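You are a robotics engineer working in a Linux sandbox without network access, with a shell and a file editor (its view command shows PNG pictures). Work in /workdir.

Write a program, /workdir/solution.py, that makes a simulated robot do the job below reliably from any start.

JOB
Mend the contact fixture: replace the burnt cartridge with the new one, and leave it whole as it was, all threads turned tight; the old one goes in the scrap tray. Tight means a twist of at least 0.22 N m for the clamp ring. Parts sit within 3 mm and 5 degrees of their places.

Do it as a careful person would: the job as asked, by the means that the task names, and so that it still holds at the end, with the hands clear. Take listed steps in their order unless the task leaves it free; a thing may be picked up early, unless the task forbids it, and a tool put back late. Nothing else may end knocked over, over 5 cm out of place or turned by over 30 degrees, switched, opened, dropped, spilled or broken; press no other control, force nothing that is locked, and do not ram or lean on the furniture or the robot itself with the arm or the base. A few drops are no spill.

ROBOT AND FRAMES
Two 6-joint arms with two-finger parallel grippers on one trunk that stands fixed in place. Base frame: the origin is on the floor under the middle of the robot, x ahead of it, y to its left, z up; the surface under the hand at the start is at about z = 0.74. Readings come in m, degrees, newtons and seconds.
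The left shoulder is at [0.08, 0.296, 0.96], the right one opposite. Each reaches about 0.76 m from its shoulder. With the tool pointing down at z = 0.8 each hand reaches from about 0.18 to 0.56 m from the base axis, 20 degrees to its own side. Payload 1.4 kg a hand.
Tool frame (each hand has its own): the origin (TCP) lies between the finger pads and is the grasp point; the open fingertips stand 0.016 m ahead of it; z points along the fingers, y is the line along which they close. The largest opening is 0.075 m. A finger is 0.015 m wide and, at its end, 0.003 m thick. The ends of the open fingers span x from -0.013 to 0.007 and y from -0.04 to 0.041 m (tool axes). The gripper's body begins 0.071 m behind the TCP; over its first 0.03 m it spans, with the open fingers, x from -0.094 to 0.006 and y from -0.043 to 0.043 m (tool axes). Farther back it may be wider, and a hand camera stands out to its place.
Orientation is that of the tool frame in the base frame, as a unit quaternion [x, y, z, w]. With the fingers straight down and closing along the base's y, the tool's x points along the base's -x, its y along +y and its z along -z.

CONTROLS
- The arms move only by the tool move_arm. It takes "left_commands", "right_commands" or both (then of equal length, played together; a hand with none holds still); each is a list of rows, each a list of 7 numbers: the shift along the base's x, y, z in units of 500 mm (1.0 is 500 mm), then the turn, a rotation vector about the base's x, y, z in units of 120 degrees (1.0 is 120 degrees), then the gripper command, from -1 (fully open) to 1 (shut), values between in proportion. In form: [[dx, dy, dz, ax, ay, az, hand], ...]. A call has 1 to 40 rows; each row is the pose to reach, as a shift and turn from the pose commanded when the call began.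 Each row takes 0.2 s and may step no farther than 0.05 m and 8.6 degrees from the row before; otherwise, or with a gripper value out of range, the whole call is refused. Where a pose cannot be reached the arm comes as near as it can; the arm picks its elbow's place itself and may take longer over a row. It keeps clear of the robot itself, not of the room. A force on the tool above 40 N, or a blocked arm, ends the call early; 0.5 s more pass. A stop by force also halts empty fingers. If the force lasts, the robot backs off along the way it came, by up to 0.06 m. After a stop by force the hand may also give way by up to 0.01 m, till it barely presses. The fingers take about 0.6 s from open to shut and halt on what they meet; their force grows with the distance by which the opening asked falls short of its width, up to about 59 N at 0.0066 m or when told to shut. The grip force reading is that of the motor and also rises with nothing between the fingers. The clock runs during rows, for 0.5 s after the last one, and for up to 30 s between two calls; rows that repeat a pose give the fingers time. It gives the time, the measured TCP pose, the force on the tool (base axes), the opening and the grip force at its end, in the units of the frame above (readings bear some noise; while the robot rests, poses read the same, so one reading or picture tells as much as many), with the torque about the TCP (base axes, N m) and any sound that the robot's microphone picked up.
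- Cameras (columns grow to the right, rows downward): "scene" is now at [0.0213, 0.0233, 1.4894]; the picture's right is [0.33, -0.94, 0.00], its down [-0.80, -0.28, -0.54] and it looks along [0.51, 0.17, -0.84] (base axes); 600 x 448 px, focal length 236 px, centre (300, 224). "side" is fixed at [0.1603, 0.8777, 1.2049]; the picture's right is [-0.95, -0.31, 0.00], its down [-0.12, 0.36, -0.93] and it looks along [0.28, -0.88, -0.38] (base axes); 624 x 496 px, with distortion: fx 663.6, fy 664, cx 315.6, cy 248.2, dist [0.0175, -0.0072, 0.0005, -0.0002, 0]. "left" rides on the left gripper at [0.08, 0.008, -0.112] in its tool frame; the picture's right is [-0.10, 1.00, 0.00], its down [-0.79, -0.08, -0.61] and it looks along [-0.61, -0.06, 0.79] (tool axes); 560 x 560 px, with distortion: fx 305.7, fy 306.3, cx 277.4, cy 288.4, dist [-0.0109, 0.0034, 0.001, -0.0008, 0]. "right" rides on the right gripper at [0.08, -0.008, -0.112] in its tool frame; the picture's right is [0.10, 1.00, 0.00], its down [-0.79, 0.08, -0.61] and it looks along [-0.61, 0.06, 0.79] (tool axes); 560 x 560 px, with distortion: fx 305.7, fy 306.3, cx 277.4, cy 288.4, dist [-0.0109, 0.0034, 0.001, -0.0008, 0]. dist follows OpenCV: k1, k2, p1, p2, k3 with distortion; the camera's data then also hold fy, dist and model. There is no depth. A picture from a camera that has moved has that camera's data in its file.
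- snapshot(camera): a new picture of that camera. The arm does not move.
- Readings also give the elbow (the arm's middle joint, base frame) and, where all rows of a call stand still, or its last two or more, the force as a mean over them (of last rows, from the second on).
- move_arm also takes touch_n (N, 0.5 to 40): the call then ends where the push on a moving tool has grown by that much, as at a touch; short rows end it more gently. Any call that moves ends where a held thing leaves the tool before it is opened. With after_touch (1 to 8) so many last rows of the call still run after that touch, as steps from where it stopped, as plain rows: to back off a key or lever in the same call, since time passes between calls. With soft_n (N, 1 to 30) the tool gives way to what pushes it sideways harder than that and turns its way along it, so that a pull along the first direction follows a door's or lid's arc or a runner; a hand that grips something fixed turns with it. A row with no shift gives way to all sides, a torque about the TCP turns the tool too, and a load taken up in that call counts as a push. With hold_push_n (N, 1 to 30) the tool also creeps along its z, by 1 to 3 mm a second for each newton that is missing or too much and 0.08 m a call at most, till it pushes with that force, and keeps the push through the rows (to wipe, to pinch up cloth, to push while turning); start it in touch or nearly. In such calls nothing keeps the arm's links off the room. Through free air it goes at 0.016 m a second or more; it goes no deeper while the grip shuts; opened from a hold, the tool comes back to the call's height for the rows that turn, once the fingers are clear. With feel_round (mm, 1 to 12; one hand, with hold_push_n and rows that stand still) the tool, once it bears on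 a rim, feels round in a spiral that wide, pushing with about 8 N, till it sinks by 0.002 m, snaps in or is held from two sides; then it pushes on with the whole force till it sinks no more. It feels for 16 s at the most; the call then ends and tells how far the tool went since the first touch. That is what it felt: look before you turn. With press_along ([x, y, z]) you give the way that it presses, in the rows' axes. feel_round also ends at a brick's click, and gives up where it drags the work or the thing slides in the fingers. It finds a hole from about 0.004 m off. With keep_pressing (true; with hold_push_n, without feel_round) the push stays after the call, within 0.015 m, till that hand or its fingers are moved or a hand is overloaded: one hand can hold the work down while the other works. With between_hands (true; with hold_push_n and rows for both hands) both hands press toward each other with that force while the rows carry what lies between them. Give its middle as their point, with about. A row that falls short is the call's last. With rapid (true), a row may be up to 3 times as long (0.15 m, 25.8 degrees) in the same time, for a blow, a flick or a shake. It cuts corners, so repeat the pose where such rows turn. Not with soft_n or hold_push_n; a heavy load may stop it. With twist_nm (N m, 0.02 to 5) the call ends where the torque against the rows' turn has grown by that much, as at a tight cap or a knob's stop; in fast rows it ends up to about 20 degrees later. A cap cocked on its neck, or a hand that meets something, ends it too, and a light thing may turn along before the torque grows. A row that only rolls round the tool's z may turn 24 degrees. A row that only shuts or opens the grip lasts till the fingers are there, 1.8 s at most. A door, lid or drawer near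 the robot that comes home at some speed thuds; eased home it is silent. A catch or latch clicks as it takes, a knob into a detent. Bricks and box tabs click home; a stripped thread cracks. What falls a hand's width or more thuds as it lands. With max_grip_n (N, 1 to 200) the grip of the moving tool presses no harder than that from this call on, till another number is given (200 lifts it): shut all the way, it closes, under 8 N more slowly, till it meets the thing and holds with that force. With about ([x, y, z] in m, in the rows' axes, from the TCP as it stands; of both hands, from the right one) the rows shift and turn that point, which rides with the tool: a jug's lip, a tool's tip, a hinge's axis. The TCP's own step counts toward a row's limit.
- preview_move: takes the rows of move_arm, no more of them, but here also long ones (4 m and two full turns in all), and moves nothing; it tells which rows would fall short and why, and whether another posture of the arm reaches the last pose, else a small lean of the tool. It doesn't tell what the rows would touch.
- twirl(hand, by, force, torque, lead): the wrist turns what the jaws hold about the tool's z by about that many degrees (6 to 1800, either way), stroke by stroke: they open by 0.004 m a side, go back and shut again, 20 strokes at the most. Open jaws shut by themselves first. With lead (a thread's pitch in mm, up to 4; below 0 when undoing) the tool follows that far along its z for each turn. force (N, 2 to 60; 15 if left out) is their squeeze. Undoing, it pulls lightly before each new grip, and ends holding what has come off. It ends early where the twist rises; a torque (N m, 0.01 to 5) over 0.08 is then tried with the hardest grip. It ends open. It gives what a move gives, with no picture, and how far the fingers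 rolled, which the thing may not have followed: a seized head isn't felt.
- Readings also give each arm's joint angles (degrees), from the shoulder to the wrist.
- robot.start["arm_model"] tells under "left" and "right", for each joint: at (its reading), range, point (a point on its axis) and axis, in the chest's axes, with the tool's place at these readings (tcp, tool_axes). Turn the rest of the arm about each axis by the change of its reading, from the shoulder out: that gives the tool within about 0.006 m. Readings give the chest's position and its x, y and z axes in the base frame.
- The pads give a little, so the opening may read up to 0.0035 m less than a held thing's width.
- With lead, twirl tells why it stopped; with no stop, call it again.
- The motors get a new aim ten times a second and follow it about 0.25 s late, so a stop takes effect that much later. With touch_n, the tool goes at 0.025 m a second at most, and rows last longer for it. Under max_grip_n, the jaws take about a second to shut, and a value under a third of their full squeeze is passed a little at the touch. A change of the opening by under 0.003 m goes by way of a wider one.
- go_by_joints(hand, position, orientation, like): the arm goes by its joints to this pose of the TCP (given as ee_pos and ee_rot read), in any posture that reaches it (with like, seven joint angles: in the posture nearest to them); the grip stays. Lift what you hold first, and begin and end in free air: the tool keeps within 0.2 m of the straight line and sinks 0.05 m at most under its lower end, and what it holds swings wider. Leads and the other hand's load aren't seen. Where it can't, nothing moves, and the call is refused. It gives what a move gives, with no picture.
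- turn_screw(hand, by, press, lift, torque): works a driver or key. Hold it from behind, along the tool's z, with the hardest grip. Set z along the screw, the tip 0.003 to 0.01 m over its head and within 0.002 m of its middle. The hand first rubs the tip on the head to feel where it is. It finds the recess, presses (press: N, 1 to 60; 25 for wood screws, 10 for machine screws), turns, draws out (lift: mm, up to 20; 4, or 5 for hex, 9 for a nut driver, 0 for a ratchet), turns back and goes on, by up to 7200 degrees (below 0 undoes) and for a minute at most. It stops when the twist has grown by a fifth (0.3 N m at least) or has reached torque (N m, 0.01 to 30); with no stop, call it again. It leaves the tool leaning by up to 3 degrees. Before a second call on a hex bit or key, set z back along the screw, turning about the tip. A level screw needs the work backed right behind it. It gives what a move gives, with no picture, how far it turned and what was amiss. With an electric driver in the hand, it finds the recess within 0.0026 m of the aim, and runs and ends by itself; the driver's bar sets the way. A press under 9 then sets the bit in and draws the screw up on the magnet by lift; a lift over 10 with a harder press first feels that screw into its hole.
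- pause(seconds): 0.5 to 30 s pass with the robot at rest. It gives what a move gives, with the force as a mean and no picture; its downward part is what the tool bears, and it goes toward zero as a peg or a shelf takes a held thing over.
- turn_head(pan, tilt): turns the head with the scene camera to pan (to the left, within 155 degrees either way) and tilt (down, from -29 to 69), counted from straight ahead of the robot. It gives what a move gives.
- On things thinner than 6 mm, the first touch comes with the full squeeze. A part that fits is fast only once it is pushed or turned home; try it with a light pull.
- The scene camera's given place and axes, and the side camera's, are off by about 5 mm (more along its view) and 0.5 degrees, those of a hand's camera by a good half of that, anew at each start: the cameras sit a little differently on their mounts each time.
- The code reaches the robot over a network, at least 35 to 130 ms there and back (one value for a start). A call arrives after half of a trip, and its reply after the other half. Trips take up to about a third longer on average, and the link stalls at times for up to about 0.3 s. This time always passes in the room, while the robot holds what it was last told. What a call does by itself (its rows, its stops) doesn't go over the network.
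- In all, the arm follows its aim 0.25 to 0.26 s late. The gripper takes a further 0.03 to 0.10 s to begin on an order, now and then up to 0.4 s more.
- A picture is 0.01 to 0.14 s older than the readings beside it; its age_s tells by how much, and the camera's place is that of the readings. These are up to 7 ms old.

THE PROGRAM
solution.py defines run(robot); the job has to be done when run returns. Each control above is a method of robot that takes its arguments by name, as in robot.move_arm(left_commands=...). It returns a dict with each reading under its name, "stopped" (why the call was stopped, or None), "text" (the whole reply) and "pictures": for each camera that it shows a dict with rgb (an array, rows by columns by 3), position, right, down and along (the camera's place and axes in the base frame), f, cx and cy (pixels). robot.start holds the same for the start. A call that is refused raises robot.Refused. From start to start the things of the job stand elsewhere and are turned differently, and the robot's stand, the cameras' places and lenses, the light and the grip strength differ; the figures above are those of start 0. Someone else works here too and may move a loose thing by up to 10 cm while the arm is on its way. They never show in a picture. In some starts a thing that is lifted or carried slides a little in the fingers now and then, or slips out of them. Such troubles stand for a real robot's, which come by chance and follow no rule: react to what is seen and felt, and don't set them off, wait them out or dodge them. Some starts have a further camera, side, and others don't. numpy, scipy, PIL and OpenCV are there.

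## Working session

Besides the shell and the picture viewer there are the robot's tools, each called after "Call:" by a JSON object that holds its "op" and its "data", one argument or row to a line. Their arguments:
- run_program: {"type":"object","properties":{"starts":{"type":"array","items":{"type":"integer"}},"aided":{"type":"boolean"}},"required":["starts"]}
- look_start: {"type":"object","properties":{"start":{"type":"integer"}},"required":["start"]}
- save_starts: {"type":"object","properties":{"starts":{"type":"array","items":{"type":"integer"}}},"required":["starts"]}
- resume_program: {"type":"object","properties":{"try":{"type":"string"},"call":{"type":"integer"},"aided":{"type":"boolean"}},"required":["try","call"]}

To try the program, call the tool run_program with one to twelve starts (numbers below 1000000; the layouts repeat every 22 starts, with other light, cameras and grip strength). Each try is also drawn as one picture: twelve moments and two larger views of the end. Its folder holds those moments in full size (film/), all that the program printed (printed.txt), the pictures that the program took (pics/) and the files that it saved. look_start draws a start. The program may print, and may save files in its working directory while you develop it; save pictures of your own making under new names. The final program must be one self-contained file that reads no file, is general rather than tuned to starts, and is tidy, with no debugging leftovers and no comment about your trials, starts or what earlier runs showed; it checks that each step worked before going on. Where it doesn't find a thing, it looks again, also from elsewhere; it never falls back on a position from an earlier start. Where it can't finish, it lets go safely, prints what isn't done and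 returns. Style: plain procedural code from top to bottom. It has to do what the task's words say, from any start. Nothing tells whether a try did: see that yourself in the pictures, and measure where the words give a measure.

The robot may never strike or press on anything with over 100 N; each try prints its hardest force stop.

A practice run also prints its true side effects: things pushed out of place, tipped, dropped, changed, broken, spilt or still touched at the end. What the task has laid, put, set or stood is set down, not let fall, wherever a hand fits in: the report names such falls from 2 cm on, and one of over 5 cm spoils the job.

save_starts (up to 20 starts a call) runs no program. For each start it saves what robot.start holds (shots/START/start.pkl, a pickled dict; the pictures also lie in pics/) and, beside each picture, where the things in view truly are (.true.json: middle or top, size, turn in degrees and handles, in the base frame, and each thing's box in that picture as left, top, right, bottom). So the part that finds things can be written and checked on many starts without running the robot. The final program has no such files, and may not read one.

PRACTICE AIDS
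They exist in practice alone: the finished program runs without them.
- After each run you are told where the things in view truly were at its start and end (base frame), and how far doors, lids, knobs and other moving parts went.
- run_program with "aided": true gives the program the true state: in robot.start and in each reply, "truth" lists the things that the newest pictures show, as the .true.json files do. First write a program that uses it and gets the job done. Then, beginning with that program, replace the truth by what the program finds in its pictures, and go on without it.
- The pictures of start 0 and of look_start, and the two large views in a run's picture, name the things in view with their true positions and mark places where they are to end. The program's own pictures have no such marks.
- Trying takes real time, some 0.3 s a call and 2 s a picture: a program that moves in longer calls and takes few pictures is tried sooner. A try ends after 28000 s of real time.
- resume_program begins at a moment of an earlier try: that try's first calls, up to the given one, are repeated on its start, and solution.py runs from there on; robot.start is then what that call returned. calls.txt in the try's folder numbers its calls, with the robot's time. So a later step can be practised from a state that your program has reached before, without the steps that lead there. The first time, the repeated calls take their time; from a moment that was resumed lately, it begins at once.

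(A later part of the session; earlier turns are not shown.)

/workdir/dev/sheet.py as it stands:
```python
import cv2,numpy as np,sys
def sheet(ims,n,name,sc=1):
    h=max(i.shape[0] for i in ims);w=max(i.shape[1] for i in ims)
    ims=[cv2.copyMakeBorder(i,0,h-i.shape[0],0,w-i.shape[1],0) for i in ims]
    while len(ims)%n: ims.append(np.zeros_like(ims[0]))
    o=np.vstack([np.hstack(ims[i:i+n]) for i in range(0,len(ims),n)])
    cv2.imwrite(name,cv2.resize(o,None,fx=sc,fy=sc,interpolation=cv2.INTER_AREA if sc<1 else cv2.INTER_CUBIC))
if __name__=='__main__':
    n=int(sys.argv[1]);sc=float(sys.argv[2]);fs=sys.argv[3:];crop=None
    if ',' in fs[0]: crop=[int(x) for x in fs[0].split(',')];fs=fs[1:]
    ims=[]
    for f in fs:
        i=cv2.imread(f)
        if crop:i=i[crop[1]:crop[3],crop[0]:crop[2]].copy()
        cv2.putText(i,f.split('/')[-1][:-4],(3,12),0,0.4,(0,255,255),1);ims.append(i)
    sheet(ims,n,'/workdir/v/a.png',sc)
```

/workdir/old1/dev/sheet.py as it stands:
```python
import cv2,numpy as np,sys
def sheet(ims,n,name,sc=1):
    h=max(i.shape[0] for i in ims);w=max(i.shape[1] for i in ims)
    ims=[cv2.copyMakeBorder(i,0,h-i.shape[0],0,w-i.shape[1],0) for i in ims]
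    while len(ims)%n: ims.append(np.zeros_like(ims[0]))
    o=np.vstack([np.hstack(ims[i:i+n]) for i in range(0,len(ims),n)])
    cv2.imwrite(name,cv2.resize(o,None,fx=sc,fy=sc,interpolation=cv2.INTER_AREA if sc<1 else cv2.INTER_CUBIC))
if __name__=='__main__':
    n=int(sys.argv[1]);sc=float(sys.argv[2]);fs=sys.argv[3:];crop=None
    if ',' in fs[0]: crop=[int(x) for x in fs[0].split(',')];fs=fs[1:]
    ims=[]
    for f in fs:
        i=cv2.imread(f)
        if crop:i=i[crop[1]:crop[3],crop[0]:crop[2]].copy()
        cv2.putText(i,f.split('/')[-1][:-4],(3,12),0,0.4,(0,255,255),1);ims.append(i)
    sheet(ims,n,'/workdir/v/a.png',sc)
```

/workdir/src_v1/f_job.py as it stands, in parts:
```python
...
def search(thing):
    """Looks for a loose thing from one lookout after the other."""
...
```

```bash
cd /workdir; md5sum solution.py runs/031_start723/solution.py runs/030_start700/solution.py; python - <<'E'
import glob,json,cv2,numpy as np,sys,re
sys.path.insert(0,'dev')
from sheet import sheet
ims=[]
for d in sorted(glob.glob('runs/03[01]_start*')):
    f=sorted(glob.glob(d+'/pics/*_left.png')+glob.glob(d+'/pics/*_right.png'),key=lambda p:int(re.search(r'(\d+)_\w+\.png',p)[1]))[-2:]
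    best=None
    for p in f:
        im=cv2.imread(p);b=im.astype(float);m=((b[...,0]-2.2*b[...,2]>15)).astype(np.uint8);m[330:]=0
        n,l,s,c=cv2.connectedComponentsWithStats(m)
        for k in range(1,n):
            if 300<s[k,4]<6000 and abs(c[k,0]-280)<120:
                sc=-c[k,1]
                if best is None or sc>best[0]:best=(sc,im,c[k])
    _,im,c=best;x,y=np.clip(c.astype(int)-[100,100],0,360)
    i=np.ascontiguousarray(((im[y:y+200,x:x+200]/255.)**.75*255).astype(np.uint8)[::-1,::-1]);cv2.putText(i,d[-3:],(3,14),0,.5,(0,255,255));ims.append(i)
sheet(ims,6,'v/a.png',1)
E
```

```text
2719cec1f864db1ae75022f281212b42  solution.py
2719cec1f864db1ae75022f281212b42  runs/031_start723/solution.py
2719cec1f864db1ae75022f281212b42  runs/030_start700/solution.py
```

View /workdir/v/a.png

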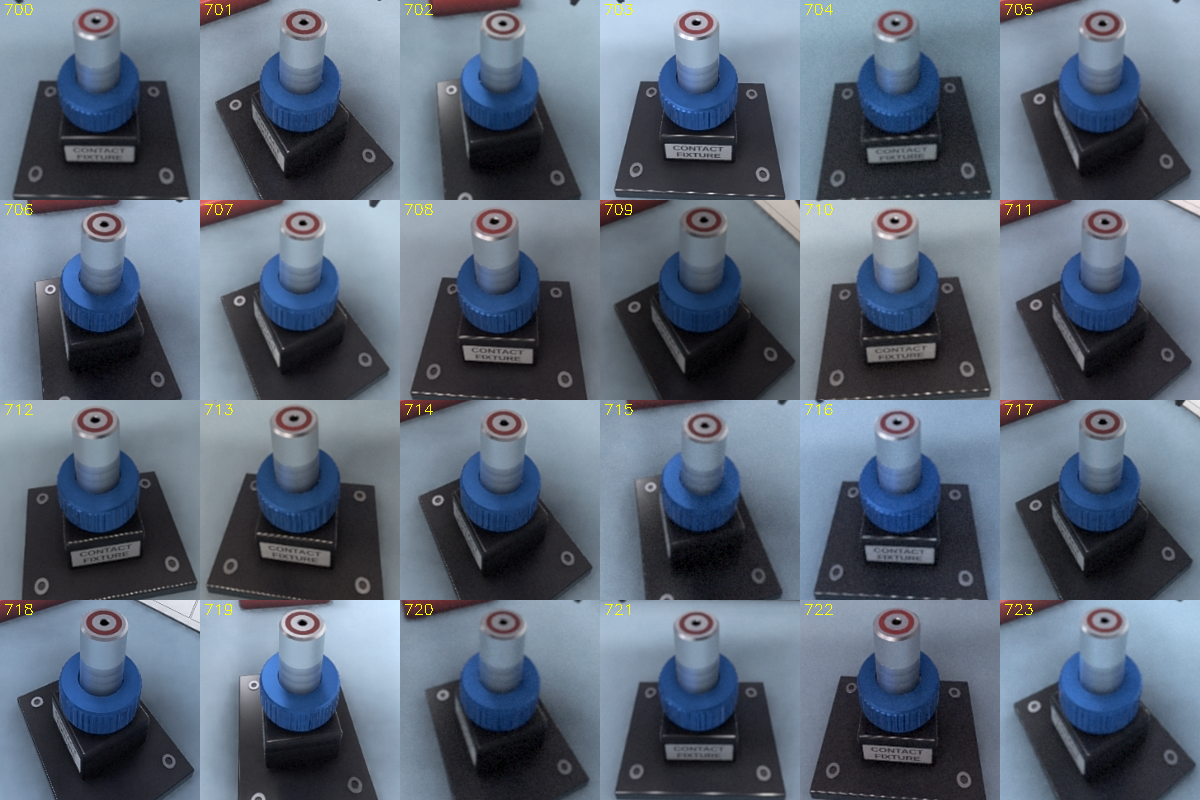

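View /workdir/runs/031_start723/film.png

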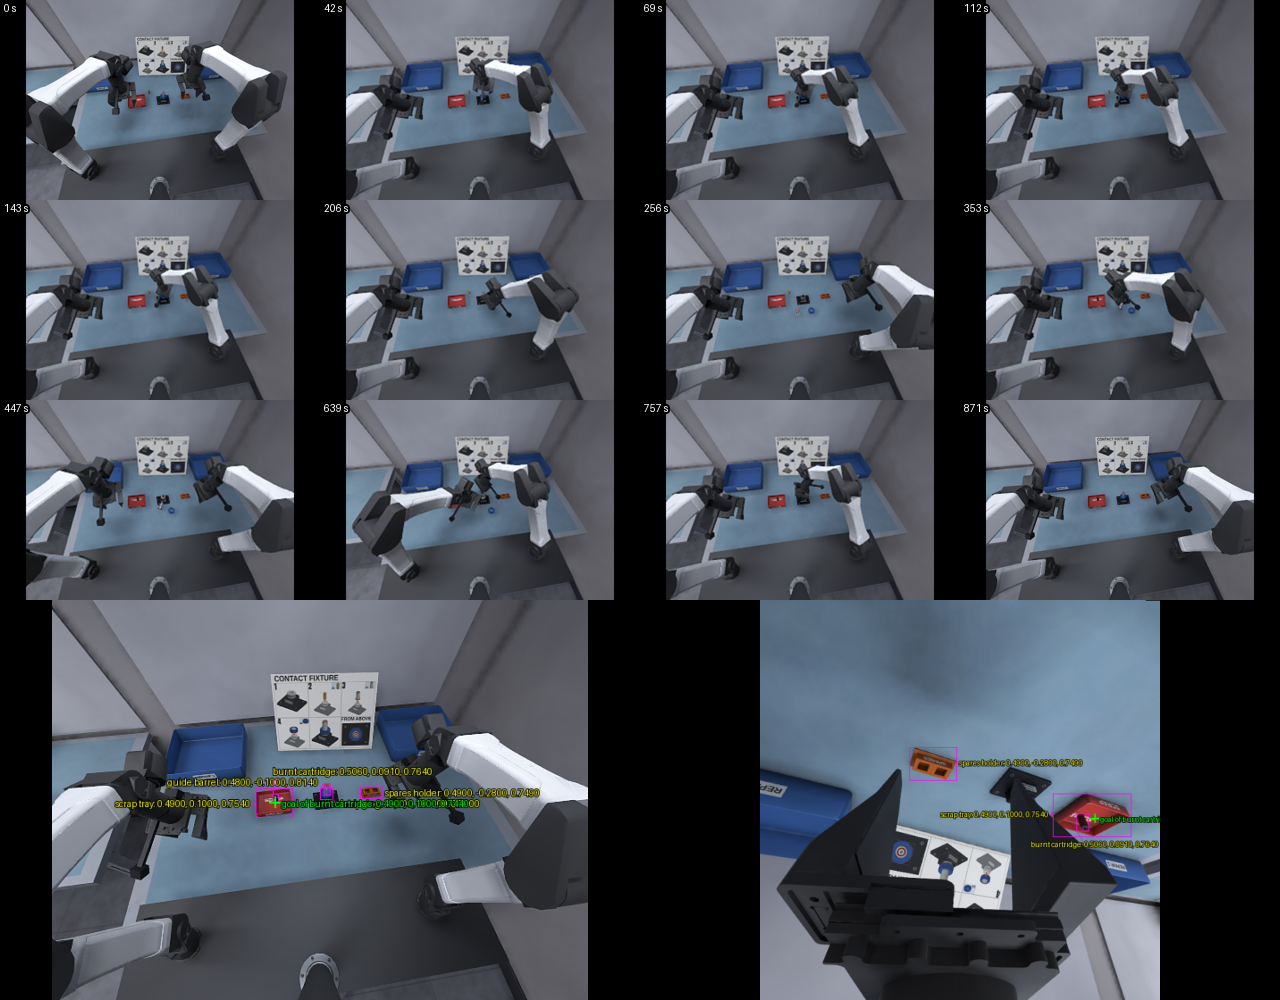

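```bash
cd /workdir && md5sum solution.py old1/final_030.py && python3 -m py_compile solution.py && echo compiles && wc -l solution.py && grep -nE "open\(|truth|pickle|imwrite|np\.save|np\.load|imread" solution.py | head
```

```text
2719cec1f864db1ae75022f281212b42  solution.py
2719cec1f864db1ae75022f281212b42  old1/final_030.py
compiles
1640 solution.py
242:def learn_errors(arm, truth):
246:    arm.sightings = unlike[-24:] + [(q, arm.reading, truth)]
255:    arm.play = step_between(distortion(arm, q, arm.errors) @ arm.reading, truth)
```

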